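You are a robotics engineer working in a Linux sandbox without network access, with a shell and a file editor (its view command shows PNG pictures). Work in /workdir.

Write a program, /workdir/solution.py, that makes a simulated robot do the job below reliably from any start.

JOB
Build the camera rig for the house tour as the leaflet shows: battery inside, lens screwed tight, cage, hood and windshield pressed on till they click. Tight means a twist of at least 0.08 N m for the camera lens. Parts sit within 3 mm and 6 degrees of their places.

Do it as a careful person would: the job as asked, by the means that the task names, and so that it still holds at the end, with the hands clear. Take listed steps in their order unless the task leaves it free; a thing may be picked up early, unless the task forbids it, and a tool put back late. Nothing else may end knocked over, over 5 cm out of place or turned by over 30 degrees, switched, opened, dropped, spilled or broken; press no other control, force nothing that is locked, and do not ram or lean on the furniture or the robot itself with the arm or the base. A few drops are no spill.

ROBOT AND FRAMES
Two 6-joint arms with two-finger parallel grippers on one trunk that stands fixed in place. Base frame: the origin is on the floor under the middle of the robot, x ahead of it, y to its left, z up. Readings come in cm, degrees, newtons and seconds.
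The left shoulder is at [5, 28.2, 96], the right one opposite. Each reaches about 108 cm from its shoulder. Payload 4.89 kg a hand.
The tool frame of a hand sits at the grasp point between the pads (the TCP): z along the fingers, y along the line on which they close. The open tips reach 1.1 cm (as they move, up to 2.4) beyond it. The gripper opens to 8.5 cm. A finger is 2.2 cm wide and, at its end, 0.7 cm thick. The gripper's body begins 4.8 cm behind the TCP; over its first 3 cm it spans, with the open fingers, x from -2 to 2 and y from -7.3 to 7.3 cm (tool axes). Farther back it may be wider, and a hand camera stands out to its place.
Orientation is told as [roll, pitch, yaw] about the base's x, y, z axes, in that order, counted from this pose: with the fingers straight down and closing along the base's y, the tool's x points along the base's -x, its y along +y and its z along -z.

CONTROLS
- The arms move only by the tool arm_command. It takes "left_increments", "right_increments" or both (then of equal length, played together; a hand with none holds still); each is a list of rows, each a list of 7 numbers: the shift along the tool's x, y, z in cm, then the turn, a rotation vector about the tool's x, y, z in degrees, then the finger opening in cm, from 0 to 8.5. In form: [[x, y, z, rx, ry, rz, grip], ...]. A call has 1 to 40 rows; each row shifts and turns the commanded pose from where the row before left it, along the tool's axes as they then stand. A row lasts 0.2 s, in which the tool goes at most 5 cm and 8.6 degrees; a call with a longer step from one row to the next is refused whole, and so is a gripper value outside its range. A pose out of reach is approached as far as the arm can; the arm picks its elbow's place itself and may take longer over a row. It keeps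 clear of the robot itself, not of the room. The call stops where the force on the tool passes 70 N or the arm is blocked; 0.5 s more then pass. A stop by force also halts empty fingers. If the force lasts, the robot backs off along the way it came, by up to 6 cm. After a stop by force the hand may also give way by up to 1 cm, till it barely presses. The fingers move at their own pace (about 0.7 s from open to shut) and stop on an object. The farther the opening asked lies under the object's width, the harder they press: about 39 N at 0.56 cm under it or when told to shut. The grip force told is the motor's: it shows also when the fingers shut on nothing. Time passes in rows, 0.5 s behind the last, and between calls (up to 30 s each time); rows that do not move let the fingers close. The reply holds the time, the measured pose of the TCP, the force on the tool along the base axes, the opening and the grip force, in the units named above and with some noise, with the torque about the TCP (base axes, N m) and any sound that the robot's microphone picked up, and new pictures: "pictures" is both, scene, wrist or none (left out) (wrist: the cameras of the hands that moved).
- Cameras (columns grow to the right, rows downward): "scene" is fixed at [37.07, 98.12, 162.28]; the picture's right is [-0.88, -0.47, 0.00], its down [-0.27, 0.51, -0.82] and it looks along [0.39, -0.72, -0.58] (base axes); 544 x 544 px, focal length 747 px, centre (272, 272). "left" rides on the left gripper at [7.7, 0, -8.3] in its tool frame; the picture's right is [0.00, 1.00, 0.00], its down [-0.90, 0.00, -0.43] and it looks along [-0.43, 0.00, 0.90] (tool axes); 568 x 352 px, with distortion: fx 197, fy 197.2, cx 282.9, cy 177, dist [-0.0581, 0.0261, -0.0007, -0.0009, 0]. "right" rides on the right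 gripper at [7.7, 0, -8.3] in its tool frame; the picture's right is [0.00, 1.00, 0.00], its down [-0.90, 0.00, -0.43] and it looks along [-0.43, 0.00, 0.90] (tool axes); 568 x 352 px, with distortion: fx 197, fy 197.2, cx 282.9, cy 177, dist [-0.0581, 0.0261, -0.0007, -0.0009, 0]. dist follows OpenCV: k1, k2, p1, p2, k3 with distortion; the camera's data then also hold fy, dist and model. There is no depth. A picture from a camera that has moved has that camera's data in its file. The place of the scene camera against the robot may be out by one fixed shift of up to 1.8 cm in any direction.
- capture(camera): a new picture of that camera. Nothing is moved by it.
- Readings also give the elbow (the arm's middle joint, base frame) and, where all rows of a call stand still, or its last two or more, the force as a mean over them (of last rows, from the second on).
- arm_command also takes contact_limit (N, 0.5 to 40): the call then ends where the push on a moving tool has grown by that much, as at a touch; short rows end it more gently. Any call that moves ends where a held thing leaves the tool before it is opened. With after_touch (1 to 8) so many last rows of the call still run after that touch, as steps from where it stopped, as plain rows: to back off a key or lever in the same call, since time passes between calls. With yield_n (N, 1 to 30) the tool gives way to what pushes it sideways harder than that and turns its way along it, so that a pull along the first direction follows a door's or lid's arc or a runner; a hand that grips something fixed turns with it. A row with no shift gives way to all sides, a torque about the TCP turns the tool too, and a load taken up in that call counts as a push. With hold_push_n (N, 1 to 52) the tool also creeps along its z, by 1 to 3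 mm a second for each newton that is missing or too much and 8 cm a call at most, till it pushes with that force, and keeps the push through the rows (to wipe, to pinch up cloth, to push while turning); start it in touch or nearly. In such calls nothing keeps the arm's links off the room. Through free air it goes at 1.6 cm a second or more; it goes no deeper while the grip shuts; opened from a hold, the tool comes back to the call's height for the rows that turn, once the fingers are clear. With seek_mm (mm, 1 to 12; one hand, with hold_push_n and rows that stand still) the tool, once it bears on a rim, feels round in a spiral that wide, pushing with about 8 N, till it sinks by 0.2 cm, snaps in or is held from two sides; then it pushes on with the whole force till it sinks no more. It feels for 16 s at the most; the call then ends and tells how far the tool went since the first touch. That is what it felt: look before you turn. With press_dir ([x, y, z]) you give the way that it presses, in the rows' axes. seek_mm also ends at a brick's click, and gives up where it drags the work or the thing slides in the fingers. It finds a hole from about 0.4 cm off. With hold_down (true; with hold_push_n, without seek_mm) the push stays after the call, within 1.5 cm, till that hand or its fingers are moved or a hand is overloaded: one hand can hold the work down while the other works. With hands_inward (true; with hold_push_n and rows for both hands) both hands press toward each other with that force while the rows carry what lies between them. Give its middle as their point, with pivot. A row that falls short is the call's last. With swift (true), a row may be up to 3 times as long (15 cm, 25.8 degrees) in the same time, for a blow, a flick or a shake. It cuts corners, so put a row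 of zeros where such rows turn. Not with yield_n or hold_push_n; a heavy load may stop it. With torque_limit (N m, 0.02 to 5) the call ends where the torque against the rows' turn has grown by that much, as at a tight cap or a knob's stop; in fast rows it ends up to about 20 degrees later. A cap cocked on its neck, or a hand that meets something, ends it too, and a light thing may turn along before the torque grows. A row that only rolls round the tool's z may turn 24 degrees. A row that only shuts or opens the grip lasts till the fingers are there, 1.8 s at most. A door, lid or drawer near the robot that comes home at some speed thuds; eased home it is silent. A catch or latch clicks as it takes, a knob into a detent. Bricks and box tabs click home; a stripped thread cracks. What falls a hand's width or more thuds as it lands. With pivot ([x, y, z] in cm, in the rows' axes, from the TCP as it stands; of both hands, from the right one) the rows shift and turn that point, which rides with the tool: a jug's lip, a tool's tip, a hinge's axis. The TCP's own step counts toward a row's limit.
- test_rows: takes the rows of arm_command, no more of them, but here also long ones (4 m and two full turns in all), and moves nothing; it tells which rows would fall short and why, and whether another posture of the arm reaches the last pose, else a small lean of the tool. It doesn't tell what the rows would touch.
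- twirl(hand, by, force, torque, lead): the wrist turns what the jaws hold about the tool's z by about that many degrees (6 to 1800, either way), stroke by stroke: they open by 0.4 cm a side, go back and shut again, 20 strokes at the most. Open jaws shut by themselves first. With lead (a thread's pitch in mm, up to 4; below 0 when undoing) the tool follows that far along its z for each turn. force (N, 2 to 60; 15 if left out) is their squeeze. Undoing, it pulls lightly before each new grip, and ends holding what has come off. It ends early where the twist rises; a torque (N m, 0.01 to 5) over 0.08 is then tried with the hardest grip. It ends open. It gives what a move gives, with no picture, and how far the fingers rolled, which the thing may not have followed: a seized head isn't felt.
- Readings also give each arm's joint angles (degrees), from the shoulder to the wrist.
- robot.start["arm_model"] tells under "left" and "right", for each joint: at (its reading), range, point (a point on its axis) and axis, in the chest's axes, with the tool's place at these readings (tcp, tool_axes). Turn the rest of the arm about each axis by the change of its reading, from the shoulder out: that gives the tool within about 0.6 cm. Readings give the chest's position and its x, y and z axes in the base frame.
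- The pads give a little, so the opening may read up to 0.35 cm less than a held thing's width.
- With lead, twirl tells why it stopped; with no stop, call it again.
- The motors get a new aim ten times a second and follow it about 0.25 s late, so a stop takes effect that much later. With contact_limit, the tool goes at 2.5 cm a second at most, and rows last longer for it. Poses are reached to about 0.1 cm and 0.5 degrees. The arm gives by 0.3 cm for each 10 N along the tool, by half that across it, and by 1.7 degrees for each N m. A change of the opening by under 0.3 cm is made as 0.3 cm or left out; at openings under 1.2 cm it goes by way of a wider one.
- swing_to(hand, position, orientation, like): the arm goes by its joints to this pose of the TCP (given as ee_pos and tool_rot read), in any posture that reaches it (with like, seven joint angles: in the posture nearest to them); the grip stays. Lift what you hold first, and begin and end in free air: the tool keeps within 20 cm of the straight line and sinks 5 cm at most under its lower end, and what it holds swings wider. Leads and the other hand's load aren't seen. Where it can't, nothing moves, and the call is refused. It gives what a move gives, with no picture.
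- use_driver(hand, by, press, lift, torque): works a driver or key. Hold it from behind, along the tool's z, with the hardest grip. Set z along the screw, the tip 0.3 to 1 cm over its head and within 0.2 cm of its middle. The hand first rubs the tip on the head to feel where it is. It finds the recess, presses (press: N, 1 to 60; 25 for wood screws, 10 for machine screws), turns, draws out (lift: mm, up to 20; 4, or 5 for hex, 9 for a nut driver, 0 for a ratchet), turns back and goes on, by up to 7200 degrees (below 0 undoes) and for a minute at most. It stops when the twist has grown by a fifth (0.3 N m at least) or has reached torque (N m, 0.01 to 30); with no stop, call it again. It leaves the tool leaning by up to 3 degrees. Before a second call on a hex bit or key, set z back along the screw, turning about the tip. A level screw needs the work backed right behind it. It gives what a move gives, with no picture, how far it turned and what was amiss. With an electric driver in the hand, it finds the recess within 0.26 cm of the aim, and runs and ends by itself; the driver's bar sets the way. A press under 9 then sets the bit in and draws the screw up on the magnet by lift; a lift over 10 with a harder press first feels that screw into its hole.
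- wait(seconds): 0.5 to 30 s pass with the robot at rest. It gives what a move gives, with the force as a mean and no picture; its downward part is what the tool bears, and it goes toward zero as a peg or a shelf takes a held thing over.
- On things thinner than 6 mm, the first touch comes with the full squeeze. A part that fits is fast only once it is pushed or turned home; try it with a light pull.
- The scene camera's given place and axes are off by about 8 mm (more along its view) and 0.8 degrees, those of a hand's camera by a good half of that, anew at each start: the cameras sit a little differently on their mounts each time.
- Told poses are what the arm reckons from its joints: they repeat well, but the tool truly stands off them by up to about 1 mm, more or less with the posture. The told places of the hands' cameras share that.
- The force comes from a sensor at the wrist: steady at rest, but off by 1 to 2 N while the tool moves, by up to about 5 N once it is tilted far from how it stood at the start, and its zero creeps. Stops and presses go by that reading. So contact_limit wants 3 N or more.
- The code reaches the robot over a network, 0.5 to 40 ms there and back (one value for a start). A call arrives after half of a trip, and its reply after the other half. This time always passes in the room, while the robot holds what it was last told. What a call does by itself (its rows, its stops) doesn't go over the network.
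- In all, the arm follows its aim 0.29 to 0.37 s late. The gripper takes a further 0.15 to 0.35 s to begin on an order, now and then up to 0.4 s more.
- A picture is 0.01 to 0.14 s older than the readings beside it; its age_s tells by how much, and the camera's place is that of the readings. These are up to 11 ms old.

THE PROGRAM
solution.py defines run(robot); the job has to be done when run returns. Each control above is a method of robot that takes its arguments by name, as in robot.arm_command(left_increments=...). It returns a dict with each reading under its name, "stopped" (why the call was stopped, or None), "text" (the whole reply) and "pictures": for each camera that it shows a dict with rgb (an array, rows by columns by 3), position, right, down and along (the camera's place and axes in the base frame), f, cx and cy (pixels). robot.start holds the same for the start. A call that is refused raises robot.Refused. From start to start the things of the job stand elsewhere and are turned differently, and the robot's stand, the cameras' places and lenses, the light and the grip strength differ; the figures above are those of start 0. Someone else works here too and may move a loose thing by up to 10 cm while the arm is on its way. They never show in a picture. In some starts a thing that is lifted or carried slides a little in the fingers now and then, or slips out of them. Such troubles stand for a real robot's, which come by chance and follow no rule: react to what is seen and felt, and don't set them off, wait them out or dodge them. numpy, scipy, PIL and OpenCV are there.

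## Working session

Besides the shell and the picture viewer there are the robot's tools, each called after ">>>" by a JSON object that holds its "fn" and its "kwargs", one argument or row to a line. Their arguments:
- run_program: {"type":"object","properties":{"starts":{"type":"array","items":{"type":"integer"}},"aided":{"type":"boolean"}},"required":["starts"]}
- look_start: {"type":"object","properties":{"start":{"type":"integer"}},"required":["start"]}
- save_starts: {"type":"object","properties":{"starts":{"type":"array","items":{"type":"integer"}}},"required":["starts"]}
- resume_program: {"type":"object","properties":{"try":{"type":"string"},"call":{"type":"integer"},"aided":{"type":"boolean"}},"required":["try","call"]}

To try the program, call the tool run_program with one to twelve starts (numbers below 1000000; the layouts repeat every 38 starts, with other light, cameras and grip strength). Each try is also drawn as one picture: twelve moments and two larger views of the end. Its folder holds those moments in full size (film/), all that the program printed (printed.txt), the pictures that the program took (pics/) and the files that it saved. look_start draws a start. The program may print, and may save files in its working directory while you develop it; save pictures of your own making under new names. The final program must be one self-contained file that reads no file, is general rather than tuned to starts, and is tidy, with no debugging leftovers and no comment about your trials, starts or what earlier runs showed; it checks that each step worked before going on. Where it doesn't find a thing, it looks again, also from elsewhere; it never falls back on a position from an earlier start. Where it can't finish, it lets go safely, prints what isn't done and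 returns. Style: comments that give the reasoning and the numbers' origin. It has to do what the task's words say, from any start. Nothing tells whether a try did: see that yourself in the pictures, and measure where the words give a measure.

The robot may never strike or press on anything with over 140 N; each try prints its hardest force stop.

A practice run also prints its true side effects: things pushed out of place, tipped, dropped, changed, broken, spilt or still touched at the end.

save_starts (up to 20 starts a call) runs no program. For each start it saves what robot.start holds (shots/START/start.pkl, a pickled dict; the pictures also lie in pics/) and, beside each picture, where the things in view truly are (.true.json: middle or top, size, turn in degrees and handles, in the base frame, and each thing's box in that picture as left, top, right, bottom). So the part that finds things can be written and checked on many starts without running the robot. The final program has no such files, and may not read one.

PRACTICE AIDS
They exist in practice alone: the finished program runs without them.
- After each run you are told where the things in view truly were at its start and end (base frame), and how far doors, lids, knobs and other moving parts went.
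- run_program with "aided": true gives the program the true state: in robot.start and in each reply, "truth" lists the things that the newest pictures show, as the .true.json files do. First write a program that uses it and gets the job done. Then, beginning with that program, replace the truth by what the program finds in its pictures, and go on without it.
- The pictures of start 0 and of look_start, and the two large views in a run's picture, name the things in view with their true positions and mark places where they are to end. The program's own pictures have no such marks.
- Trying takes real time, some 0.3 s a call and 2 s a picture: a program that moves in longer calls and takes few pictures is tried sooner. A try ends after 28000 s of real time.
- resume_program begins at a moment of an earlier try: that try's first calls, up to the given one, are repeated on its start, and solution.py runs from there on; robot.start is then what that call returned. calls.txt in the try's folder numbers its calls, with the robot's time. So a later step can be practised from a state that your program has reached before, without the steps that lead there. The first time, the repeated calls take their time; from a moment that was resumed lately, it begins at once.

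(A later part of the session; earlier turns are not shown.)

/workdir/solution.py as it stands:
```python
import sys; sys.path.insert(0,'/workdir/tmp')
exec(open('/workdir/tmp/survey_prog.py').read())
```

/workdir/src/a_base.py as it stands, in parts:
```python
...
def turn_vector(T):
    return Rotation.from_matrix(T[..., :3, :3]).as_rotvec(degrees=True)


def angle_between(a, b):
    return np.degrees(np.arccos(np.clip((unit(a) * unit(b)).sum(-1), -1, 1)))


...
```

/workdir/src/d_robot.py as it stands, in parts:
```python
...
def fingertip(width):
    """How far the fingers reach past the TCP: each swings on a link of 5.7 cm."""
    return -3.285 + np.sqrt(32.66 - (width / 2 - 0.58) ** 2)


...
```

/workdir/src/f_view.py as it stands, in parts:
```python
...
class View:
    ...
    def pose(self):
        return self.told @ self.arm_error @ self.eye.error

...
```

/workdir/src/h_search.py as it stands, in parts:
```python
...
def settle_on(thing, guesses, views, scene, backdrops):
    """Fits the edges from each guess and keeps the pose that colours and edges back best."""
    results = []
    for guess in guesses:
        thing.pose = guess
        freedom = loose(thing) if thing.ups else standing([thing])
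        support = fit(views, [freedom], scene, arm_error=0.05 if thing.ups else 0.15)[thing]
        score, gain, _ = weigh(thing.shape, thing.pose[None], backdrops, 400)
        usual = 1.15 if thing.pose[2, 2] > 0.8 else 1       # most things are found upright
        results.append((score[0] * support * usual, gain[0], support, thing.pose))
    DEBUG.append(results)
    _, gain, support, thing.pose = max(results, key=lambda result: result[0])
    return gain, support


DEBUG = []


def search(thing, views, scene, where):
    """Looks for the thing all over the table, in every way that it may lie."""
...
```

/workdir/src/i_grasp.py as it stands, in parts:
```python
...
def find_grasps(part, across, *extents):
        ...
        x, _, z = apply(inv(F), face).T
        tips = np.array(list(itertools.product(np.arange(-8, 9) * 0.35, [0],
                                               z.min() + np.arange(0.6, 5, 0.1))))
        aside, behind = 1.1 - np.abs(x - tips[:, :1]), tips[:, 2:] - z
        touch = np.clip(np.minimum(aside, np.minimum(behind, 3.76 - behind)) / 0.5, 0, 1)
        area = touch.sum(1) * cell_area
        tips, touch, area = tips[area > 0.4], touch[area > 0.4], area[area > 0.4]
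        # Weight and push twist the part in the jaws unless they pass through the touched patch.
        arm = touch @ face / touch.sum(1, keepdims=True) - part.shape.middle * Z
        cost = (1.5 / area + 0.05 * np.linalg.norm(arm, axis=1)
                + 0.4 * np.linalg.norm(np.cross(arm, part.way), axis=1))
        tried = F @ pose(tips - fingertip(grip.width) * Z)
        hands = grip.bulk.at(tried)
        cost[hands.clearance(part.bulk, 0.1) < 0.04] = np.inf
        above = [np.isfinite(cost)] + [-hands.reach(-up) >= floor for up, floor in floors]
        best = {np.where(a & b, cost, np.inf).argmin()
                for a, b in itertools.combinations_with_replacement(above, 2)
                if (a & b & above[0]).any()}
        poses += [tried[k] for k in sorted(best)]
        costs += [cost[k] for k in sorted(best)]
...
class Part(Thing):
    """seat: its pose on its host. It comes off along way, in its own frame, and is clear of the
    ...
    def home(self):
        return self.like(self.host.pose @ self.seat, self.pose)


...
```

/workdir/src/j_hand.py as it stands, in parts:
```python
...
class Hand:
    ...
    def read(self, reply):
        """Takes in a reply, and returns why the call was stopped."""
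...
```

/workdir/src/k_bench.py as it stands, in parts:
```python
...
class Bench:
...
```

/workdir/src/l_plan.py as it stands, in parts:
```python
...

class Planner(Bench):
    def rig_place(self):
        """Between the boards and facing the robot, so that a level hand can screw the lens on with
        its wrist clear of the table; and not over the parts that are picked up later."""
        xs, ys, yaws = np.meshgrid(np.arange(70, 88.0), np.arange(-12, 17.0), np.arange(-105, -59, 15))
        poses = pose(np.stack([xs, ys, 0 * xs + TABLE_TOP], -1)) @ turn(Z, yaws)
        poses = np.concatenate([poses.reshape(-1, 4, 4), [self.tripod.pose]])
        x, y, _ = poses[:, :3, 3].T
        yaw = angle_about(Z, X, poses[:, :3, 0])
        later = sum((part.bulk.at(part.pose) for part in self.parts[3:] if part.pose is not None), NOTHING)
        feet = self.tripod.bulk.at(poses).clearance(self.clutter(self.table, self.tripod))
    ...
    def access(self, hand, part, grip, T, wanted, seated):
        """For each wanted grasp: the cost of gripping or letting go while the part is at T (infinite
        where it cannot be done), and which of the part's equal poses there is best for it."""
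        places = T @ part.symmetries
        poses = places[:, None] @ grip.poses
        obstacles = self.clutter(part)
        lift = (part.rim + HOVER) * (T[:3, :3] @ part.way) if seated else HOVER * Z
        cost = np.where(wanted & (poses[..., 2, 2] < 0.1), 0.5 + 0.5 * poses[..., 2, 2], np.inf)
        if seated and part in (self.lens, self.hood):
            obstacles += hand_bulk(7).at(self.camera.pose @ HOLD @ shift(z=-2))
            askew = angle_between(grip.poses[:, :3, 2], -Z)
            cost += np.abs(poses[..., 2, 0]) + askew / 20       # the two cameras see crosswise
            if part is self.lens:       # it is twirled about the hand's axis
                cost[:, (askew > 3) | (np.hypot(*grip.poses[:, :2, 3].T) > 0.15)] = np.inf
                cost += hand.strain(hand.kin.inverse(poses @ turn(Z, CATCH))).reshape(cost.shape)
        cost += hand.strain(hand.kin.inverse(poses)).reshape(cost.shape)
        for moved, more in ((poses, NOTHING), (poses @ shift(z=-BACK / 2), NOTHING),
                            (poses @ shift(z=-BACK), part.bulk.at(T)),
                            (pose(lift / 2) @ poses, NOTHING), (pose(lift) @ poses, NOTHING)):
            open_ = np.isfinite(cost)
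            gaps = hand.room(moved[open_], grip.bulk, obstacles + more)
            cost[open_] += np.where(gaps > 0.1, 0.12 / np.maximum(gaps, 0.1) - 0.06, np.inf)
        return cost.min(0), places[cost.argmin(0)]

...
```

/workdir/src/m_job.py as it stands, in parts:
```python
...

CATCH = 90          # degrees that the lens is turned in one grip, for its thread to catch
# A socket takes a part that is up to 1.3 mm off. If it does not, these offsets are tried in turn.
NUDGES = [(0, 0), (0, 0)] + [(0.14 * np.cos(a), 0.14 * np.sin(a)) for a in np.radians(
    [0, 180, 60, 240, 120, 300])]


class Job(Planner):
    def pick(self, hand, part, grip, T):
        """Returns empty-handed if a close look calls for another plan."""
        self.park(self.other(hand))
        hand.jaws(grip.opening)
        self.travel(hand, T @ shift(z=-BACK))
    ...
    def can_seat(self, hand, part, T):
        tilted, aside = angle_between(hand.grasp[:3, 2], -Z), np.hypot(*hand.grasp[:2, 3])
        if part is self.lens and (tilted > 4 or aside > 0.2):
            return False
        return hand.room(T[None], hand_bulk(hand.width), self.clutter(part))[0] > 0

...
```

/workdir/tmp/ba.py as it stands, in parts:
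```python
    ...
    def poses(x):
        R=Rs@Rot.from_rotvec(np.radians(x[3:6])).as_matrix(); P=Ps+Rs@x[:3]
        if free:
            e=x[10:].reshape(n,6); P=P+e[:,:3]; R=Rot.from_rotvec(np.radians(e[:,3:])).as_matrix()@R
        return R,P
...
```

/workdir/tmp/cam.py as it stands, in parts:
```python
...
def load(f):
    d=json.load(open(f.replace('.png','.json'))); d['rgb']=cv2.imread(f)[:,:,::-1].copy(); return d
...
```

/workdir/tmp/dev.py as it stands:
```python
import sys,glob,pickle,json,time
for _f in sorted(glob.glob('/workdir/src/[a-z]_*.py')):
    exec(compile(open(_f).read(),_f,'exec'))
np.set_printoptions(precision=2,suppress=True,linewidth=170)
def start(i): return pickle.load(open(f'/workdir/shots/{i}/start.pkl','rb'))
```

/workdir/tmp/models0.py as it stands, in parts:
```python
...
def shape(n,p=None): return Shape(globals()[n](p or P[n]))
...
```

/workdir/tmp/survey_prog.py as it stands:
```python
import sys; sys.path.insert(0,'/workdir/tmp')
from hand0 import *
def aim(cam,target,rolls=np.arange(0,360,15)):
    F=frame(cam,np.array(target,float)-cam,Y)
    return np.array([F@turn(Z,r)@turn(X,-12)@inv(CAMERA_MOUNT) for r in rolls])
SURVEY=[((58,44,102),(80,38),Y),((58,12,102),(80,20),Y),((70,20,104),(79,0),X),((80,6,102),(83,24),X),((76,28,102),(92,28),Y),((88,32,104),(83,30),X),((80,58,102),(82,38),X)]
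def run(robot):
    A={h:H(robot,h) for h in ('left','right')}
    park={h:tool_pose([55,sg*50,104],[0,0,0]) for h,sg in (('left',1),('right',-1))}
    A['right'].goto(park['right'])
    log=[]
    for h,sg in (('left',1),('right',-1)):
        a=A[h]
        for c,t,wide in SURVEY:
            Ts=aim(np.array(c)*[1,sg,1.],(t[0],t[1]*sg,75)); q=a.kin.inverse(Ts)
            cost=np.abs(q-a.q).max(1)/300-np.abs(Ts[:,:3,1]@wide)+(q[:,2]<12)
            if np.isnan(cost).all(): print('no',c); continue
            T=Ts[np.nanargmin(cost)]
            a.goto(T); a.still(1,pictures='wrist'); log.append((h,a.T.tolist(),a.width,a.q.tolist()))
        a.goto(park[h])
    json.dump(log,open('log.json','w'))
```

```bash
cd /workdir; python - <<'E'
p='src/i_grasp.py'; s=open(p).read()
s=s.replace('''        arm = touch @ face / touch.sum(1, keepdims=True) - part.shape.middle * Z
        cost = (1.5 / area + 0.05 * np.linalg.norm(arm, axis=1)
                + 0.4 * np.linalg.norm(np.cross(arm, part.way), axis=1))
''','''        touch /= touch.sum(1, keepdims=True)
        arm = touch @ face - part.shape.middle * Z
        cost = (1.5 / area + 0.3 * np.abs(touch @ x - tips[:, 0]) + 0.05 * np.linalg.norm(arm, axis=1)
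                + 0.4 * np.linalg.norm(np.cross(arm, part.way), axis=1))
''')
open(p,'w').write(s)
p='src/l_plan.py'; s=open(p).read()
s=s.replace("cost = np.where(wanted & (poses[..., 2, 2] < 0.1), 0.5 + 0.5 * poses[..., 2, 2], np.inf)","lean = angle_between(poses[..., :3, 2], -Z) / 90\n        cost = np.where(wanted & (lean < 1.07), 0.8 * lean ** 2, np.inf)")
s=s.replace('''            if part is self.lens:       # it is twirled about the hand's axis
                cost[:, (askew > 3) | (np.hypot(*grip.poses[:, :2, 3].T) > 0.15)] = np.inf
''','''            if part is self.lens:
                cost[:, ~twirlable(grip.poses)] = np.inf
''')
s=s.replace('''

class Planner(Bench):''','''CATCH = 90          # degrees that the lens is turned in one grip, for its thread to catch


def twirlable(grasps):
    """The lens is turned about the hand's axis, and the fingertips must pass the tray's wall."""
    x, y, z = np.moveaxis(grasps[..., :3, 3], -1, 0)
    return ((angle_between(grasps[..., :3, 2], -Z) < 4) & (np.hypot(x, y) < 0.2)
            & (z - fingertip(3.3) > 0.55))


class Planner(Bench):''')
open(p,'w').write(s)
p='src/m_job.py'; s=open(p).read()
s=s.replace('''        tilted, aside = angle_between(hand.grasp[:3, 2], -Z), np.hypot(*hand.grasp[:2, 3])
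        if part is self.lens and (tilted > 4 or aside > 0.2):
''','''        if part is self.lens and not twirlable(hand.grasp):
''').replace("CATCH = 90          # degrees that the lens is turned in one grip, for its thread to catch\n","")
open(p,'w').write(s)
E
cd tmp; export OMP_NUM_THREADS=1; (timeout 570 python dry.py $(seq 0 11) > o1.txt 2>&1 & timeout 570 python dry.py $(seq 12 23) > o2.txt 2>&1; wait); cat o1.txt o2.txt
```

```text
0 37s 181 1399 DOWN(l tri 79,0 up[0 0 1] yaw-90) bat@0/0.2 cag@0/0.6 cam@30/0.8 DOWN(r len 71,22 up[0 0 1] yaw90) [roll 0.5] len@0/0.4 hoo@30/0.4 lig@0/1.4 fil@0/0.2 mic@15/2.0 win@15/0.9
1 31s 179 1376 DOWN(r tri 79,0 up[0 0 1] yaw-90) bat@0/0.2 cag@0/0.6 cam@60/2.0 [roll 0.5] len@0/0.4 hoo@0/0.3 lig@15/1.4 fil@0/0.2 DOWN(r mic 76,-33 up[0 1 0] yaw165) mic@75/1.8 win@15/0.9
2 40s 180 1359 DOWN(r tri 79,-2 up[0 0 1] yaw-90) bat@0/0.2 cag@30/2.0 cam@45/0.4 [roll 0.5] len@0/0.4 hoo@0/0.3 lig@0/1.4 fil@0/0.2 DOWN(r mic 90,-12 up[0 1 0] yaw-15) mic@75/1.8 win@15/0.9
3 38s 177 1302 DOWN(l tri 79,12 up[0 0 1] yaw-90) bat@0/0.2 cag@0/0.6 cam@60/2.0 [roll 0.5] len@0/0.4 hoo@0/0.4 DOWN(r lig 80,-39 up[0 0 1] yaw-30) lig@0/1.4 fil@0/0.2 mic@30/1.5 win@30/0.9
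4 49s 186 1418 DOWN(l tri 79,0 up[0 0 1] yaw-90) DOWN(l bat 72,14 up[0 0 1] yaw180) bat@0/0.2 cag@0/0.6 cam@60/2.0 DOWN(r len 89,-50 up[0 0 1] yaw-45) [roll 0.5] len@0/0.4 hoo@0/0.4 lig@0/1.4 fil@0/0.2 mic@15/2.0 win@30/0.9
5 42s 182 1401 DOWN(r tri 80,-2 up[0 0 1] yaw-90) bat@0/0.2 cag@0/0.6 cam@75/1.2 DOWN(r len 73,-20 up[0 0 1] yaw-90) [roll 0.5] len@0/0.4 hoo@0/0.4 lig@0/1.4 fil@0/0.2 mic@15/2.0 win@75/0.7
6 9s 169 1210 DOWN(l tri 81,3 up[0 0 1] yaw-75) bat@0/0.2 cag@0/0.6 cam@60/2.0 [roll 0.5] len@0/0.3 hoo@0/0.4 lig@15/1.4 fil@0/0.2 mic@15/2.0 win@0/0.9
7 16s 180 1311 DOWN(l tri 80,0 up[0 0 1] yaw-90) bat@0/0.2 DOWN(l cag 78,34 up[0 0 1] yaw0) cag@0/0.6 cam@75/1.2 [roll 0.5] len@0/0.4 hoo@0/0.4 lig@0/1.4 fil@0/0.2 mic@0/2.0 win@0/0.9
8 10s 155 1172 bat@0/0.2 cag@0/0.6 cam@30/0.8 [roll 0.5] len@0/0.4 hoo@0/0.4 lig@0/1.4 fil@0/0.2 mic@15/2.0 win@15/0.6
9 9s 170 1304 DOWN(r tri 79,0 up[0 0 1] yaw-90) bat@0/0.2 cag@0/0.6 cam@60/2.0 [roll 0.5] len@0/0.4 hoo@0/0.4 lig@0/1.4 fil@0/0.2 mic@15/2.0 win@15/0.9
10 9s 170 1233 DOWN(r tri 79,0 up[0 0 1] yaw-90) bat@15/0.2 cag@0/0.6 cam@30/0.8 [roll 0.5] len@0/0.4 hoo@0/0.5 lig@0/1.4 fil@0/0.2 mic@15/2.0 win@15/0.9
11 11s 172 1402 DOWN(r tri 79,-2 up[0 0 1] yaw-90) bat@45/0.3 cag@30/0.5 cam@30/0.8 [roll 0.5] len@0/0.4 hoo@0/0.4 lig@15/1.4 fil@0/0.2 mic@0/2.0 win@75/0.7
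12 33s 176 1361 DOWN(l tri 79,2 up[0 0 1] yaw-90) bat@15/0.2 cag@0/0.6 cam@60/2.0 DOWN(r len 79,-47 up[0 0 1] yaw30) [roll 0.5] len@0/0.4 hoo@0/0.3 lig@15/1.4 fil@0/0.2 mic@15/2.0 win@30/0.9
13 10s 167 1231 DOWN(l tri 81,4 up[0 0 1] yaw-90) bat@60/0.2 cag@0/0.6 cam@60/2.0 [roll 0.5] len@0/0.4 hoo@0/0.3 lig@0/1.4 fil@0/0.2 mic@15/2.0 win@75/0.9
14 37s 179 1236 DOWN(l tri 79,0 up[0 0 1] yaw-90) bat@45/0.2 cag@0/0.6 cam@30/0.8 [roll 0.5] len@0/0.4 hoo@0/0.4 DOWN(r lig 78,-48 up[0 0 1] yaw60) lig@0/1.4 fil@0/0.2 mic@15/2.0 win@15/0.9
15 10s 166 1221 DOWN(l tri 79,3 up[0 0 1] yaw-90) bat@0/0.2 cag@0/0.6 cam@60/2.0 [roll 0.5] len@0/0.4 hoo@15/0.3 lig@0/1.4 fil@0/0.2 mic@30/1.5 win@15/0.9
16 30s 169 1280 DOWN(l bat 68,6 up[0 0 1] yaw90) bat@0/0.2 cag@0/0.6 cam@30/0.8 [roll 0.5] len@0/0.4 hoo@0/0.3 lig@0/1.4 fil@0/0.2 mic@15/2.0 win@60/0.7
17 60s 201 1399 DOWN(l tri 79,3 up[0 0 1] yaw-90) bat@0/0.2 DOWN(r cag 72,-44 up[0 1 0] yaw0) DOWN(r cag 72,-47 up[0 0 1] yaw180) cag@0/0.6 DOWN(l cam 89,50 up[0 0 1] yaw60) cam@30/0.8 [roll 0.7] len@0/0.6 hoo@0/0.4 lig@0/1.4 fil@0/0.2 mic@15/2.0 win@15/0.9
18 9s 168 1228 DOWN(l tri 82,3 up[0 0 1] yaw-75) bat@0/0.2 cag@15/0.6 cam@60/2.0 [roll -0.7] len@0/0.4 hoo@0/0.4 lig@30/1.2 fil@0/0.2 mic@15/2.0 win@15/0.7
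19 10s 166 1224 DOWN(l tri 81,3 up[0 0 1] yaw-90) bat@0/0.2 cag@0/0.6 cam@30/0.8 [roll 0.5] len@0/0.4 hoo@30/0.3 lig@0/1.4 fil@0/0.2 mic@15/2.0 win@60/0.9
20 10s 169 1302 DOWN(l tri 79,4 up[0 0 1] yaw-90) bat@0/0.2 cag@0/0.6 cam@60/0.3 [roll 0.5] len@0/0.4 hoo@0/0.4 lig@0/1.4 fil@0/0.2 mic@15/2.0 win@15/0.9
21 22s 125 902 DOWN(l tri 72,3 up[0 0 1] yaw-90) bat@0/0.2 cag@0/0.6 cam@60/2.0 [roll 0.5] len@0/0.3 hoo@0/0.4 lig@0/1.4 fil@0/0.2 TROUBLE microphone: no grasp brings the microphone to its place
/workdir/src/j_hand.py:113: UserWarning: Gimbal lock detected. Setting third angle to zero since it is not possible to uniquely determine all angles.
  return self.read(self.robot.arm_command(**increments, **options))
22 31s 178 1301 DOWN(l tri 79,8 up[0 0 1] yaw-90) bat@0/0.2 cag@0/0.6 cam@60/2.0 [roll 0.5] len@0/0.4 hoo@0/0.4 lig@0/1.4 fil@0/0.2 DOWN(r mic 88,-42 up[0 1 0] yaw15) mic@75/1.8 win@90/0.7
23 10s 169 1307 DOWN(r tri 79,0 up[0 0 1] yaw-90) bat@15/0.2 cag@0/0.6 cam@60/2.0 [roll 0.5] len@0/0.4 hoo@0/0.4 lig@0/1.4 fil@0/0.2 mic@15/2.0 win@15/0.9
```

```bash
cd /workdir; python - <<'E'
p='src/h_search.py'; s=open(p).read()
s=s.replace("    DEBUG.append(results)\n","").replace("DEBUG = []\n\n\n","")
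open(p,'w').write(s)
E
cat > tmp/build.py <<'E'
import sys,glob
s=''.join(open(f).read() for f in sorted(glob.glob('/workdir/src/[a-z]_*.py')))
if 'dev' in sys.argv: s+='\n\n'+open('/workdir/tmp/devtail.py').read()
open('/workdir/solution.py','w').write(s); compile(s,'s','exec'); print(s.count('\n'),'lines')
E
cat > tmp/devtail.py <<'E'
import pickle, time, copy, traceback
np.set_printoptions(precision=2,suppress=True,linewidth=200)
_LOG=open('log.txt','w') if not globals().get('REPLAY') else sys.stdout
_N=[0]; _T0=time.time()
def log(*a): print(_N[0],*a,file=_LOG,flush=True)
class Rec:
    def __init__(s,robot):
        s.r=robot; s.start=robot.start; s.Refused=robot.Refused; s.f=open('rec.pkl','wb'); pickle.dump(robot.start,s.f)
    def __getattr__(s,name):
        def call(**k):
            r=getattr(s.r,name)(**k); _N[0]+=1
            c=dict(r); c['pictures']={a:{x:y for x,y in b.items() if x!='rgb'} for a,b in (r.get('pictures') or {}).items()}
            pickle.dump((name,k,c),s.f); s.f.flush()
            ex=[l[:150] for l in r['text'].split('\n') if l and not l.startswith(('left_','right_','chest','t:'))] if name!='capture' else []
            if ex:
                h=k.get('hand') or ('left' if 'left_increments' in k else 'right')
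                log('   >',name,h[0],{a:b for a,b in k.items() if 'incr' not in a},r[h+'_contact_force'],ex)
            return r
        return call
def v6(D): return np.r_[D[:3,3],turn_vector(D)]
def hook(cls,name,before=None,after=None):
    f=getattr(cls,name)
    def g(s,*a,**k):
        m=before(s,*a) if before else None
        r=f(s,*a,**k)
        if after: after(s,r,m,*a)
        return r
    setattr(cls,name,g)
_fit=fit; LAST={}
def fit(*a,**k):
    r=_fit(*a,**k); LAST.update({t.name:round(float(x),2) for t,x in r.items()}); return r
hook(Bench,'find',after=lambda s,r,m,t,v:log('find',t.name,'%.2f'%r,t.middle,t.pose[2,:3]))
hook(Bench,'first_survey',after=lambda s,r,m:log('eyes',*[v6(h.eye.error) for h in s.hands],'%.0fs'%(time.time()-_T0)))
hook(Planner,'plan',after=lambda s,r,m,p,g:log('plan',p.name,r[0].side,'held' if r[0].load else 'w%.1f lean %.0f'%(r[1].width,angle_between(r[2][:3,2],-Z)),'final' if r[4] else ('rest',r[3][:3,3],r[3][2,:3]),'%.0fs'%(time.time()-_T0)))
hook(Bench,'confirm',lambda s,p,v:p.pose,lambda s,r,m,p,v:log(' confirm',v6(inv(m)@p.pose),LAST[p.name]))
hook(Job,'close_on',after=lambda s,r,m,h,p,*a:log(' closed',p.name,h.width))
hook(Bench,'measure_load',lambda s,h,*a:(h.load.pose,h.load.host and h.load.host.pose),lambda s,r,m,h,*a:log(' load',v6(inv(m[0])@h.load.pose),'%.2f'%r[h.load],*(['host',v6(inv(m[1])@h.load.host.pose),'%.2f'%r[h.load.host],'rel',v6(inv(h.load.home)@h.load.pose)] if h.load.host in r else [])))
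hook(Job,'height',after=lambda s,r,m,p:log('  at',v6(inv(p.home)@p.pose)))
_like=Part.home.fget
def _seated(s,part,views,f=Bench.is_seated):
    global fit
    g=fit; got=[]
    def spy(*a,**k):
        r=g(*a,**k); got.append(v6(inv(part.home)@part.pose)); return r
    fit=spy
    try: r=f(s,part,views)
    finally: fit=g
    log(' SEATED' if r else ' UNSEATED',part.name,*got,LAST.get(part.name)); return r
Bench.is_seated=_seated
hook(Job,'advance',lambda s,p:None if globals().get('REPLAY') else pickle.dump({t.name:(t.pose,getattr(t,'on',0),getattr(t,'fast',0)) for t in s.scene}|{h.side:(h.eye.error,h.eye.gain,h.load and h.load.name,h.grasp,h.opening) for h in s.hands},open('state%04d.pkl'%_N[0],'wb')))
_print=print
def print(*a,**k):
    _print(*a,**k)
    if not k: log('!!',*a)
_run=run
def run(robot):
    try: _run(Rec(robot))
    except Exception: print(traceback.format_exc()[-1500:])
    print('calls',_N[0],'%.0fs'%(time.time()-_T0))
E
python tmp/build.py dev
```

```text
2140 lines
```

>>> {"fn": "run_program", "kwargs": {
  "starts": [20,10]
}}

```text
start 20: the program ran to its end; ended at 164 s after 87 calls; force stops 0; side effects: rig battery is still touched; picture: runs/028_start20/film.png
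truly, at the start (base frame, cm): tripod grip middle [73.6, -1.4, 79.0], turned 4.0 degrees; battery pack middle [66.5, 22.9, 77.1], turned 16.0 degrees; video camera middle [88.2, 22.5, 76.6], turned 80.0 degrees; video light middle [90.2, -21.1, 78.0], turned 129.0 degrees; light filter middle [70.1, -31.3, 77.4], turned -99.0 degrees; microphone middle [74.5, -18.2, 78.8], turned 49.0 degrees; camera cage middle [92.1, 40.5, 77.4], turned -154.0 degrees; camera lens middle [77.0, -13.5, 76.3], turned 5.0 degrees; lens hood middle [65.6, -17.5, 75.5], turned -7.0 degrees; foam windshield middle [95.1, -18.3, 76.9], turned -91.0 degrees; parts board middle [82.7, 31.9, 75.0], turned -90.0 degrees; parts board middle [78.3, -25.0, 75.2], turned -99.0 degrees
truly, at the end (base frame, cm): tripod grip middle [80.0, 5.2, 79.0], turned -90.0 degrees; battery pack middle [77.9, 5.1, 87.4], turned -90.0 degrees; video camera middle [88.2, 22.5, 76.6], turned 80.0 degrees; camera cage middle [92.1, 40.5, 77.4], turned -154.0 degrees; camera lens middle [77.0, -13.5, 76.3], turned 5.0 degrees; lens hood middle [65.6, -17.5, 75.5], turned -7.0 degrees; foam windshield middle [95.1, -18.3, 76.9], turned -91.0 degrees; parts board middle [78.3, -25.0, 75.2], turned -99.0 degrees; parts board middle [82.7, 31.9, 75.0], turned -90.0 degrees; leaflet middle [109.9, 4.1, 87.3], turned -94.0 degrees
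st recent call last):
  File "solution.py", line 2138, in run
    try: _run(Rec(robot))
         ~~~~^^^^^^^^^^^^
  File "solution.py", line 2072, in run
    job.advance(job.undone()[0])
    ~~~~~~~~~~~^^^^^^^^^^^^^^^^^
  File "solution.py", line 2106, in g
    r=f(s,*a,**k)
  File "solution.py", line 2050, in advance
    self.mount(hand, part, end)
    ~~~~~~~~~~^^^^^^^^^^^^^^^^^
  File "solution.py", line 1942, in mount
    hand.line(pose((part.rim + HOVER - self.height(part)) * (T[:3, :3] @ part.way)) @ hand.T,
                                       ~~~~~~~~~~~^^^^^^
  File "solution.py", line 2107, in g
    if after: after(s,r,m,*a)
              ~~~~~^^^^^^^^^^
  File "solution.py", line 2119, in <lambda>
    hook(Job,'height',after=lambda s,r,m,p:log('  at',v6(inv(p.home)@p.pose)))
                                                      ~~^^^^^^^^^^^^^^^^^^^^
  File "solution.py", line 2101, in v6
    def v6(D): return np.r_[D[:3,3],turn_vector(D)]
                                    ~~~~~~~~~~~^^^
  File "solution.py", line 55, in turn_vector
    return Rotation.from_matrix(T[..., :3, :3]).as_rotvec(degrees=True)
           ~~~~~~~~~~~~~~~~~~~~^^^^^^^^^^^^^^^^
  File "scipy/spatial/transform/_rotation.pyx", line 1143, in scipy.spatial.transform._rotation.Rotation.from_matrix
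ValueError: Non-positive determinant (left-handed or null coordinate frame) in rotation matrix 0: [[ 1.51e+23 -3.05e+24 -5.60e+22]
 [-4.15e+24  8.34e+25  1.53e+24]
 [-1.06e+23  2.14e+24  3.93e+22]].

calls 87 150s

start 10: the program ran to its end; ended at 108 s after 55 calls; force stops 0; side effects: none; picture: runs/028_start10/film.png
truly, at the start (base frame, cm): tripod grip middle [73.4, -2.3, 79.0], turned -168.0 degrees; battery pack middle [94.2, 19.7, 77.9], turned 63.0 degrees; video camera middle [71.7, 28.7, 76.6], turned -48.0 degrees; video light middle [92.3, -20.8, 78.0], turned 109.0 degrees; light filter middle [73.9, -38.0, 77.4], turned -90.0 degrees; microphone middle [91.4, -40.5, 78.8], turned -173.0 degrees; camera cage middle [86.8, 32.6, 77.4], turned -127.0 degrees; camera lens middle [66.3, -24.2, 75.5], turned -2.0 degrees; lens hood middle [79.4, -26.6, 75.8], turned -18.0 degrees; foam windshield middle [92.3, -28.8, 77.6], turned 45.0 degrees; parts board middle [81.0, -30.5, 75.2], turned -90.0 degrees
truly, at the end (base frame, cm): tripod grip middle [73.4, -2.3, 79.0], turned -168.0 degrees; battery pack middle [94.2, 19.7, 77.9], turned 63.0 degrees; video camera middle [71.7, 28.7, 76.6], turned -48.0 degrees; video light middle [92.3, -20.8, 78.0], turned 109.0 degrees; camera cage middle [86.8, 32.6, 77.4], turned -127.0 degrees; camera lens middle [66.3, -24.2, 75.5], turned -2.0 degrees; lens hood middle [79.4, -26.6, 75.8], turned -18.0 degrees; foam windshield middle [92.3, -28.8, 77.6], turned 45.0 degrees; parts board middle [81.5, 27.1, 75.0], turned -85.0 degrees; parts board middle [81.0, -30.5, 75.2], turned -90.0 degrees; leaflet middle [109.2, 4.2, 87.3], turned -91.0 degrees
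Looking again, since no grasp brings the tripod to its place.
Looking again, since the right arm finds no free way.
Looking again, since the right arm finds no free way.
Looking again, since the right arm finds no free way.
Traceback (most recent call last):
  File "solution.py", line 2138, in run
    try: _run(Rec(robot))
         ~~~~^^^^^^^^^^^^
  File "solution.py", line 2078, in run
    job.finish()
    ~~~~~~~~~~^^
  File "solution.py", line 2060, in finish
    self.park(hand)
    ~~~~~~~~~^^^^^^
  File "solution.py", line 1469, in park
    self.travel(hand, goal)
    ~~~~~~~~~~~^^^^^^^^^^^^
  File "solution.py", line 1457, in travel
    hand.travel(goal, self.clutter(hand.load) + self.other(hand).bulk())
    ~~~~~~~~~~~^^^^^^^^^^^^^^^^^^^^^^^^^^^^^^^^^^^^^^^^^^^^^^^^^^^^^^^^^
  File "solution.py", line 1365, in travel
    if self.follow(self.legs(self.route(goal, obstacles), 3.5, 7.0)):
                             ~~~~~~~~~~^^^^^^^^^^^^^^^^^
  File "solution.py", line 1329, in route
    raise Trouble(f"the {self.side} arm finds no free way")
<run_path>.Trouble: the right arm finds no free way

calls 55 114s
```

```bash
cd /workdir; cat runs/028_start20/log.txt; cat runs/028_start10/log.txt; wc -l src/*.py
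```

```text
1    > arm_command r {} [0.5, 0.1, -0.1] ["right joints allow a turn about the tool's z of: [200.0, -140.0]"]
2    > arm_command r {} [0.5, 0.0, -0.1] ["right joints allow a turn about the tool's z of: [200.0, -140.0]"]
3    > arm_command l {} [0.4, -0.3, 0.6] ["left joints allow a turn about the tool's z of: [150.0, -190.0]"]
4    > arm_command l {} [0.2, 0.2, 0.8] ["left joints allow a turn about the tool's z of: [150.0, -190.0]"]
6    > arm_command l {} [-1.1, 1.1, 0.3] ["left joints allow a turn about the tool's z of: [190.0, -150.0]"]
7    > arm_command l {} [-1.1, 0.8, 0.8] ["left joints allow a turn about the tool's z of: [190.0, -150.0]"]
9    > arm_command l {} [3.3, -1.1, 0.0] ["left joints allow a turn about the tool's z of: [250.0, -90.0]"]
10    > arm_command l {} [3.1, -1.1, -0.1] ["left joints allow a turn about the tool's z of: [250.0, -90.0]"]
12    > arm_command l {} [-1.6, 1.0, 0.3] ["left joints allow a turn about the tool's z of: [280.0, -60.0]"]
13    > arm_command l {} [-1.7, 1.1, 0.2] ["left joints allow a turn about the tool's z of: [280.0, -60.0]"]
15    > arm_command l {} [0.0, 0.7, 1.1] ["left joints allow a turn about the tool's z of: [330.0, -10.0]"]
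16    > arm_command l {} [0.1, 0.6, 1.3] ["left joints allow a turn about the tool's z of: [340.0, -10.0]"]
18    > arm_command l {} [1.3, -1.2, 0.1] ["left joints allow a turn about the tool's z of: [250.0, -90.0]"]
19    > arm_command l {} [1.3, -1.0, -0.5] ["left joints allow a turn about the tool's z of: [250.0, -90.0]"]
21    > arm_command l {} [3.5, -1.0, -0.2] ["left joints allow a turn about the tool's z of: [230.0, -110.0]"]
22    > arm_command l {} [3.7, -1.3, 0.0] ["left joints allow a turn about the tool's z of: [230.0, -110.0]"]
24    > arm_command l {} [-0.1, 0.1, -0.3] ["left joints allow a turn about the tool's z of: [140.0, -200.0]"]
25    > arm_command l {} [0.2, 0.4, -0.2] ["left joints allow a turn about the tool's z of: [140.0, -200.0]"]
26    > arm_command r {} [0.5, -0.7, 1.3] ["right joints allow a turn about the tool's z of: [190.0, -150.0]"]
27    > arm_command r {} [0.3, -0.7, 1.2] ["right joints allow a turn about the tool's z of: [190.0, -150.0]"]
29    > arm_command r {} [1.8, -0.3, 0.2] ["right joints allow a turn about the tool's z of: [150.0, -190.0]"]
30    > arm_command r {} [2.0, -0.3, 0.1] ["right joints allow a turn about the tool's z of: [150.0, -190.0]"]
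32    > arm_command r {} [-2.1, -1.8, 1.3] ["right joints allow a turn about the tool's z of: [90.0, -250.0]"]
33    > arm_command r {} [-2.2, -1.5, 1.2] ["right joints allow a turn about the tool's z of: [90.0, -250.0]"]
35    > arm_command r {} [1.9, 0.0, -1.4] ["right joints allow a turn about the tool's z of: [60.0, -280.0]"]
36    > arm_command r {} [1.9, 0.1, -0.9] ["right joints allow a turn about the tool's z of: [60.0, -280.0]"]
38    > arm_command r {} [1.6, -1.3, 1.0] ["right joints allow a turn about the tool's z of: [10.0, -330.0]"]
39    > arm_command r {} [1.9, -1.3, 1.6] ["right joints allow a turn about the tool's z of: [10.0, -330.0]"]
40    > arm_command r {} [1.7, -1.2, 1.4] ["right joints allow a turn about the tool's z of: [10.0, -330.0]"]
41    > arm_command r {} [1.7, -1.2, 0.8] ["right joints allow a turn about the tool's z of: [10.0, -330.0]"]
43    > arm_command r {} [-1.2, -0.5, 0.0] ["right joints allow a turn about the tool's z of: [90.0, -250.0]"]
44    > arm_command r {} [-1.2, -0.4, 0.4] ["right joints allow a turn about the tool's z of: [90.0, -250.0]"]
46    > arm_command r {} [-2.4, -1.3, 1.5] ["right joints allow a turn about the tool's z of: [110.0, -230.0]"]
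47    > arm_command r {} [-2.3, -0.9, 1.3] ["right joints allow a turn about the tool's z of: [110.0, -230.0]"]
48    > arm_command r {} [-2.0, -1.2, 1.2] ["right joints allow a turn about the tool's z of: [110.0, -230.0]"]
49 find leaflet 0.87 [110.35   4.05  87.3 ] [-0. -0.  1.]
49 find left board 0.82 [82.73 31.8  75.  ] [-0. -0.  1.]
49 find right board 0.82 [ 78.35 -25.06  75.2 ] [-0. -0.  1.]
49 find tripod 0.85 [73.63 -1.71 79.2 ] [ 0. -0.  1.]
49 find cage 0.81 [92.1  40.46 77.29] [ 0.   -0.01  1.  ]
49 find camera 0.85 [88.14 22.45 76.62] [-0.  0.  1.]
49 find light 0.84 [ 90.27 -21.16  77.91] [-0.  0.  1.]
49 find windshield 0.83 [ 95.18 -18.36  76.63] [ 0. -0.  1.]
49 find battery 0.93 [66.52 22.9  77.12] [ 0. -0.  1.]
49 find filter 0.74 [ 70.12 -31.38  77.43] [-0.01 -0.06  1.  ]
49 find microphone 0.78 [ 74.51 -18.29  78.81] [-0.  0.  1.]
49 find lens 0.73 [ 77.07 -13.63  76.22] [ 0.02 -0.    1.  ]
49 find hood 0.75 [ 65.56 -17.63  75.4 ] [ 0.27 -0.05  0.96]
49 eyes [-0.16 -0.24 -0.   -0.35 -0.06 -0.09] [0.01 0.24 0.42 0.83 0.3  0.24] 91s
49 plan tripod left w3.0 lean 0 final 94s
50    > arm_command r {} [0.7, -0.1, -0.2] ["right joints allow a turn about the tool's z of: [200.0, -140.0]"]
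51    > arm_command r {} [0.0, 0.4, 0.0] ["right joints allow a turn about the tool's z of: [200.0, -140.0]"]
52    > arm_command l {} [0.1, -0.1, 0.1] ["left joints allow a turn about the tool's z of: [140.0, -200.0]"]
53    > arm_command l {} [-0.5, 0.1, 0.2] ["left joints allow a turn about the tool's z of: [200.0, -140.0]"]
54    > arm_command l {} [-0.2, 0.1, -0.4] ["left joints allow a turn about the tool's z of: [200.0, -140.0]"]
55  confirm [ 0.08  0.   -0.   -0.01  0.03  0.06] 0.82
56    > arm_command l {} [0.1, -0.1, 0.1] ["left joints allow a turn about the tool's z of: [200.0, -140.0]"]
57    > arm_command l {'contact_limit': 6} [0.1, -0.1, 0.0] ["left joints allow a turn about the tool's z of: [200.0, -140.0]"]
58    > arm_command l {'contact_limit': 6} [0.5, -0.3, 0.4] ["left joints allow a turn about the tool's z of: [200.0, -140.0]"]
59    > arm_command l {} [-0.2, -0.9, 0.2] ["left joints allow a turn about the tool's z of: [200.0, -140.0]"]
59  closed tripod 2.99
60    > arm_command l {'contact_limit': 15} [0.2, -0.1, -4.2] ["left joints allow a turn about the tool's z of: [200.0, -140.0]"]
60 plan tripod left held final 117s
61    > arm_command l {} [-0.3, -1.1, -4.3] ["left joints allow a turn about the tool's z of: [100.0, -240.0]"]
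62    > arm_command l {} [-0.2, -0.8, -4.1] ["left joints allow a turn about the tool's z of: [100.0, -240.0]"]
63    > arm_command l {} [0.0, -0.3, -3.9] ["left joints allow a turn about the tool's z of: [100.0, -240.0]"]
64  load [ 0.11  0.   -0.02 -0.   -0.03  0.  ] 0.88
65    > arm_command l {} [-0.3, -0.1, -3.0] ["left joints allow a turn about the tool's z of: [100.0, -240.0]"]
66    > arm_command l {'contact_limit': 3.5} [-0.7, -0.3, -2.3] ["left joints allow a turn about the tool's z of: [100.0, -240.0]", "stopped in row 10 (left hand): the force on the tool changed by as much as was asked; the commanded pose now lies on the row's line, as far along as t"]
67    > arm_command l {} [-0.3, 0.0, 0.2] ["left joints allow a turn about the tool's z of: [100.0, -240.0]"]
68    > arm_command l {'contact_limit': 8} [-0.4, -0.1, -0.2] ["left joints allow a turn about the tool's z of: [100.0, -240.0]"]
69 plan battery left w1.8 lean 0 final 129s
70    > arm_command l {} [-0.3, 0.2, -0.2] ["left joints allow a turn about the tool's z of: [100.0, -240.0]"]
71    > arm_command l {} [0.6, -0.9, -0.1] ["left joints allow a turn about the tool's z of: [190.0, -150.0]"]
72    > arm_command l {} [0.3, -0.7, 0.2] ["left joints allow a turn about the tool's z of: [190.0, -150.0]"]
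73  confirm [ 0.04 -0.03  0.01  0.2   0.02 -1.21] 0.94
74    > arm_command l {} [0.0, -0.3, 0.6] ["left joints allow a turn about the tool's z of: [190.0, -150.0]"]
75    > arm_command l {'contact_limit': 6} [0.3, 0.1, 0.5] ["left joints allow a turn about the tool's z of: [190.0, -150.0]"]
76    > arm_command l {'contact_limit': 6} [0.2, -0.1, 0.5] ["left joints allow a turn about the tool's z of: [190.0, -150.0]"]
77    > arm_command l {} [0.3, 0.0, 0.5] ["left joints allow a turn about the tool's z of: [190.0, -150.0]"]
77  closed battery 1.79
78    > arm_command l {'contact_limit': 15} [-0.2, -0.2, -0.7] ["left joints allow a turn about the tool's z of: [190.0, -150.0]"]
78 plan battery left held final 137s
79    > arm_command l {} [0.0, 0.2, -0.7] ["left joints allow a turn about the tool's z of: [100.0, -240.0]"]
80    > arm_command l {} [-0.4, -0.3, -0.3] ["left joints allow a turn about the tool's z of: [100.0, -240.0]"]
81    > arm_command r {} [-2.2, -2.5, 1.1] ["right joints allow a turn about the tool's z of: [30.0, -310.0]"]
82    > arm_command r {} [-1.8, -1.9, 0.8] ["right joints allow a turn about the tool's z of: [30.0, -310.0]"]
84  load [ 0.12  0.06 -0.2   0.39 -0.54 -0.07] 0.91 host [-0.   -0.02 -0.06 -0.01  0.02  0.01] 0.88 rel [ 0.11  0.14  7.65  0.3  -0.22 -0.26]
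85    > arm_command l {} [0.0, 0.2, -0.3] ["left joints allow a turn about the tool's z of: [100.0, -240.0]"]
87 !! st recent call last):
  File "solution.py", line 2138, in run
    try: _run(Rec(robot))
         ~~~~^^^^^^^^^^^^
  File "solution.py", line 2072, in run
    job.advance(job.undone()[0])
    ~~~~~~~~~~~^^^^^^^^^^^^^^^^^
  File "solution.py", line 2106, in g
    r=f(s,*a,**k)
  File "solution.py", line 2050, in advance
    self.mount(hand, part, end)
    ~~~~~~~~~~^^^^^^^^^^^^^^^^^
  File "solution.py", line 1942, in mount
    hand.line(pose((part.rim + HOVER - self.height(part)) * (T[:3, :3] @ part.way)) @ hand.T,
                                       ~~~~~~~~~~~^^^^^^
  File "solution.py", line 2107, in g
    if after: after(s,r,m,*a)
              ~~~~~^^^^^^^^^^
  File "solution.py", line 2119, in <lambda>
    hook(Job,'height',after=lambda s,r,m,p:log('  at',v6(inv(p.home)@p.pose)))
                                                      ~~^^^^^^^^^^^^^^^^^^^^
  File "solution.py", line 2101, in v6
    def v6(D): return np.r_[D[:3,3],turn_vector(D)]
                                    ~~~~~~~~~~~^^^
  File "solution.py", line 55, in turn_vector
    return Rotation.from_matrix(T[..., :3, :3]).as_rotvec(degrees=True)
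           ~~~~~~~~~~~~~~~~~~~~^^^^^^^^^^^^^^^^
  File "scipy/spatial/transform/_rotation.pyx", line 1143, in scipy.spatial.transform._rotation.Rotation.from_matrix
ValueError: Non-positive determinant (left-handed or null coordinate frame) in rotation matrix 0: [[ 1.51e+23 -3.05e+24 -5.60e+22]
 [-4.15e+24  8.34e+25  1.53e+24]
 [-1.06e+23  2.14e+24  3.93e+22]].

87 !! calls 87 150s
1    > arm_command r {} [-0.1, 0.5, -0.2] ["right joints allow a turn about the tool's z of: [200.0, -140.0]"]
2    > arm_command r {} [0.4, 0.5, 0.1] ["right joints allow a turn about the tool's z of: [200.0, -140.0]"]
3    > arm_command l {} [-0.2, 0.0, 0.0] ["left joints allow a turn about the tool's z of: [150.0, -190.0]"]
4    > arm_command l {} [0.4, 0.2, 0.1] ["left joints allow a turn about the tool's z of: [150.0, -190.0]"]
6    > arm_command l {} [0.2, 2.0, -0.1] ["left joints allow a turn about the tool's z of: [190.0, -150.0]"]
7    > arm_command l {} [0.4, 1.6, -0.2] ["left joints allow a turn about the tool's z of: [190.0, -150.0]"]
9    > arm_command l {} [-0.2, -0.7, -0.3] ["left joints allow a turn about the tool's z of: [250.0, -90.0]"]
10    > arm_command l {} [-0.3, -0.8, -0.7] ["left joints allow a turn about the tool's z of: [250.0, -90.0]"]
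12    > arm_command l {} [-0.2, 1.0, -0.3] ["left joints allow a turn about the tool's z of: [280.0, -60.0]"]
13    > arm_command l {} [0.0, 0.9, -0.2] ["left joints allow a turn about the tool's z of: [280.0, -60.0]"]
15    > arm_command l {} [0.6, 1.4, 0.3] ["left joints allow a turn about the tool's z of: [330.0, -10.0]"]
16    > arm_command l {} [0.2, 1.3, 0.7] ["left joints allow a turn about the tool's z of: [330.0, -10.0]"]
18    > arm_command l {} [-0.4, -0.6, -0.5] ["left joints allow a turn about the tool's z of: [250.0, -90.0]"]
19    > arm_command l {} [-0.2, -0.6, -0.8] ["left joints allow a turn about the tool's z of: [250.0, -90.0]"]
21    > arm_command l {} [0.1, -1.2, -0.5] ["left joints allow a turn about the tool's z of: [230.0, -110.0]"]
22    > arm_command l {} [-0.3, -1.2, -0.1] ["left joints allow a turn about the tool's z of: [230.0, -110.0]"]
24    > arm_command l {} [0.5, 0.3, -0.9] ["left joints allow a turn about the tool's z of: [140.0, -200.0]"]
25    > arm_command l {} [0.1, 0.0, -0.7] ["left joints allow a turn about the tool's z of: [140.0, -200.0]"]
26    > arm_command r {} [-0.3, -0.2, -0.1] ["right joints allow a turn about the tool's z of: [190.0, -150.0]"]
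27    > arm_command r {} [-0.1, -0.6, -0.1] ["right joints allow a turn about the tool's z of: [190.0, -150.0]"]
29    > arm_command r {} [0.0, 0.0, 0.1] ["right joints allow a turn about the tool's z of: [150.0, -190.0]"]
30    > arm_command r {} [-0.1, -0.6, 0.1] ["right joints allow a turn about the tool's z of: [150.0, -190.0]"]
32    > arm_command r {} [1.2, 0.2, 0.4] ["right joints allow a turn about the tool's z of: [90.0, -250.0]"]
33    > arm_command r {} [0.4, 0.0, 0.2] ["right joints allow a turn about the tool's z of: [90.0, -250.0]"]
35    > arm_command r {} [0.3, 0.4, 0.4] ["right joints allow a turn about the tool's z of: [60.0, -280.0]"]
36    > arm_command r {} [0.2, 0.7, 0.3] ["right joints allow a turn about the tool's z of: [60.0, -280.0]"]
38    > arm_command r {} [-0.2, 0.3, -0.4] ["right joints allow a turn about the tool's z of: [10.0, -340.0]"]
39    > arm_command r {} [0.3, 0.3, -0.3] ["right joints allow a turn about the tool's z of: [10.0, -330.0]"]
41    > arm_command r {} [1.2, 0.6, 0.7] ["right joints allow a turn about the tool's z of: [90.0, -250.0]"]
42    > arm_command r {} [0.8, 0.2, 0.3] ["right joints allow a turn about the tool's z of: [90.0, -250.0]"]
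44    > arm_command r {} [0.9, 0.5, 0.5] ["right joints allow a turn about the tool's z of: [110.0, -230.0]"]
45    > arm_command r {} [0.8, 0.7, 0.0] ["right joints allow a turn about the tool's z of: [110.0, -230.0]"]
46 find leaflet 0.84 [110.05   4.44  87.3 ] [-0.  0.  1.]
46 find left board 0.85 [81.5  27.02 75.  ] [-0.  0.  1.]
46 find right board 0.83 [ 81.11 -30.56  75.2 ] [-0.  0.  1.]
46 find tripod 0.89 [73.54 -2.27 79.2 ] [ 0. -0.  1.]
46 find cage 0.84 [86.85 32.54 77.37] [ 0.   -0.01  1.  ]
46 find camera 0.89 [71.78 28.67 76.7 ] [-0.01  0.01  1.  ]
46 find light 0.91 [ 92.35 -20.92  77.92] [-0. -0.  1.]
46 find windshield 0.80 [ 92.31 -28.95  77.25] [-0.01 -0.01  1.  ]
46 find battery 0.95 [94.21 19.59 77.87] [-0. -0.  1.]
46 find filter 0.75 [ 73.78 -38.11  77.39] [-0.01 -0.05  1.  ]
46 find microphone 0.85 [ 91.37 -40.63  78.76] [-0.  0.  1.]
46 find lens 0.72 [ 66.25 -24.26  75.41] [-0.01 -0.01  1.  ]
46 find hood 0.77 [ 79.34 -26.7   75.72] [-0.   -0.01  1.  ]
46 eyes [ 0.13 -0.15  1.23  0.02  0.   -0.06] [ 0.06 -0.4   0.12 -0.15 -0.05 -0.39] 91s
46 plan tripod right w3.0 lean 0 final 94s
47    > arm_command r {} [0.5, 0.3, 0.7] ["right joints allow a turn about the tool's z of: [110.0, -230.0]"]
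48    > arm_command r {} [0.3, 0.8, -0.1] ["right joints allow a turn about the tool's z of: [160.0, -180.0]"]
49    > arm_command r {} [0.6, 0.4, 0.3] ["right joints allow a turn about the tool's z of: [160.0, -180.0]"]
50  confirm [ 0.05  0.12 -0.    0.   -0.01 -0.11] 0.85
50 plan tripod right w3.0 lean 0 final 110s
51    > arm_command r {} [0.9, 0.5, 0.4] ["right joints allow a turn about the tool's z of: [160.0, -180.0]"]
52    > arm_command r {} [0.7, 0.4, 0.1] ["right joints allow a turn about the tool's z of: [160.0, -180.0]"]
53    > arm_command r {} [0.6, 0.2, -0.4] ["right joints allow a turn about the tool's z of: [160.0, -180.0]"]
54    > arm_command r {} [0.2, 0.1, 0.3] ["right joints allow a turn about the tool's z of: [160.0, -180.0]"]
55  confirm [ 0.42 -0.15  0.01  0.01 -0.   -0.63] 0.64
55 !! Looking again, since no grasp brings the tripod to its place.
55 !! Looking again, since the right arm finds no free way.
55 !! Looking again, since the right arm finds no free way.
55 !! Looking again, since the right arm finds no free way.
55 !! Traceback (most recent call last):
  File "solution.py", line 2138, in run
    try: _run(Rec(robot))
         ~~~~^^^^^^^^^^^^
  File "solution.py", line 2078, in run
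    job.finish()
    ~~~~~~~~~~^^
  File "solution.py", line 2060, in finish
    self.park(hand)
    ~~~~~~~~~^^^^^^
  File "solution.py", line 1469, in park
    self.travel(hand, goal)
    ~~~~~~~~~~~^^^^^^^^^^^^
  File "solution.py", line 1457, in travel
    hand.travel(goal, self.clutter(hand.load) + self.other(hand).bulk())
    ~~~~~~~~~~~^^^^^^^^^^^^^^^^^^^^^^^^^^^^^^^^^^^^^^^^^^^^^^^^^^^^^^^^^
  File "solution.py", line 1365, in travel
    if self.follow(self.legs(self.route(goal, obstacles), 3.5, 7.0)):
                             ~~~~~~~~~~^^^^^^^^^^^^^^^^^
  File "solution.py", line 1329, in route
    raise Trouble(f"the {self.side} arm finds no free way")
<run_path>.Trouble: the right arm finds no free way

55 !! calls 55 114s
    94 src/a_base.py
   182 src/b_shape.py
    92 src/c_bulk.py
   136 src/d_robot.py
   134 src/e_parts.py
   161 src/f_view.py
   156 src/g_fit.py
   167 src/h_search.py
   101 src/i_grasp.py
   152 src/j_hand.py
   329 src/k_bench.py
   133 src/l_plan.py
   242 src/m_job.py
  2079 total
```

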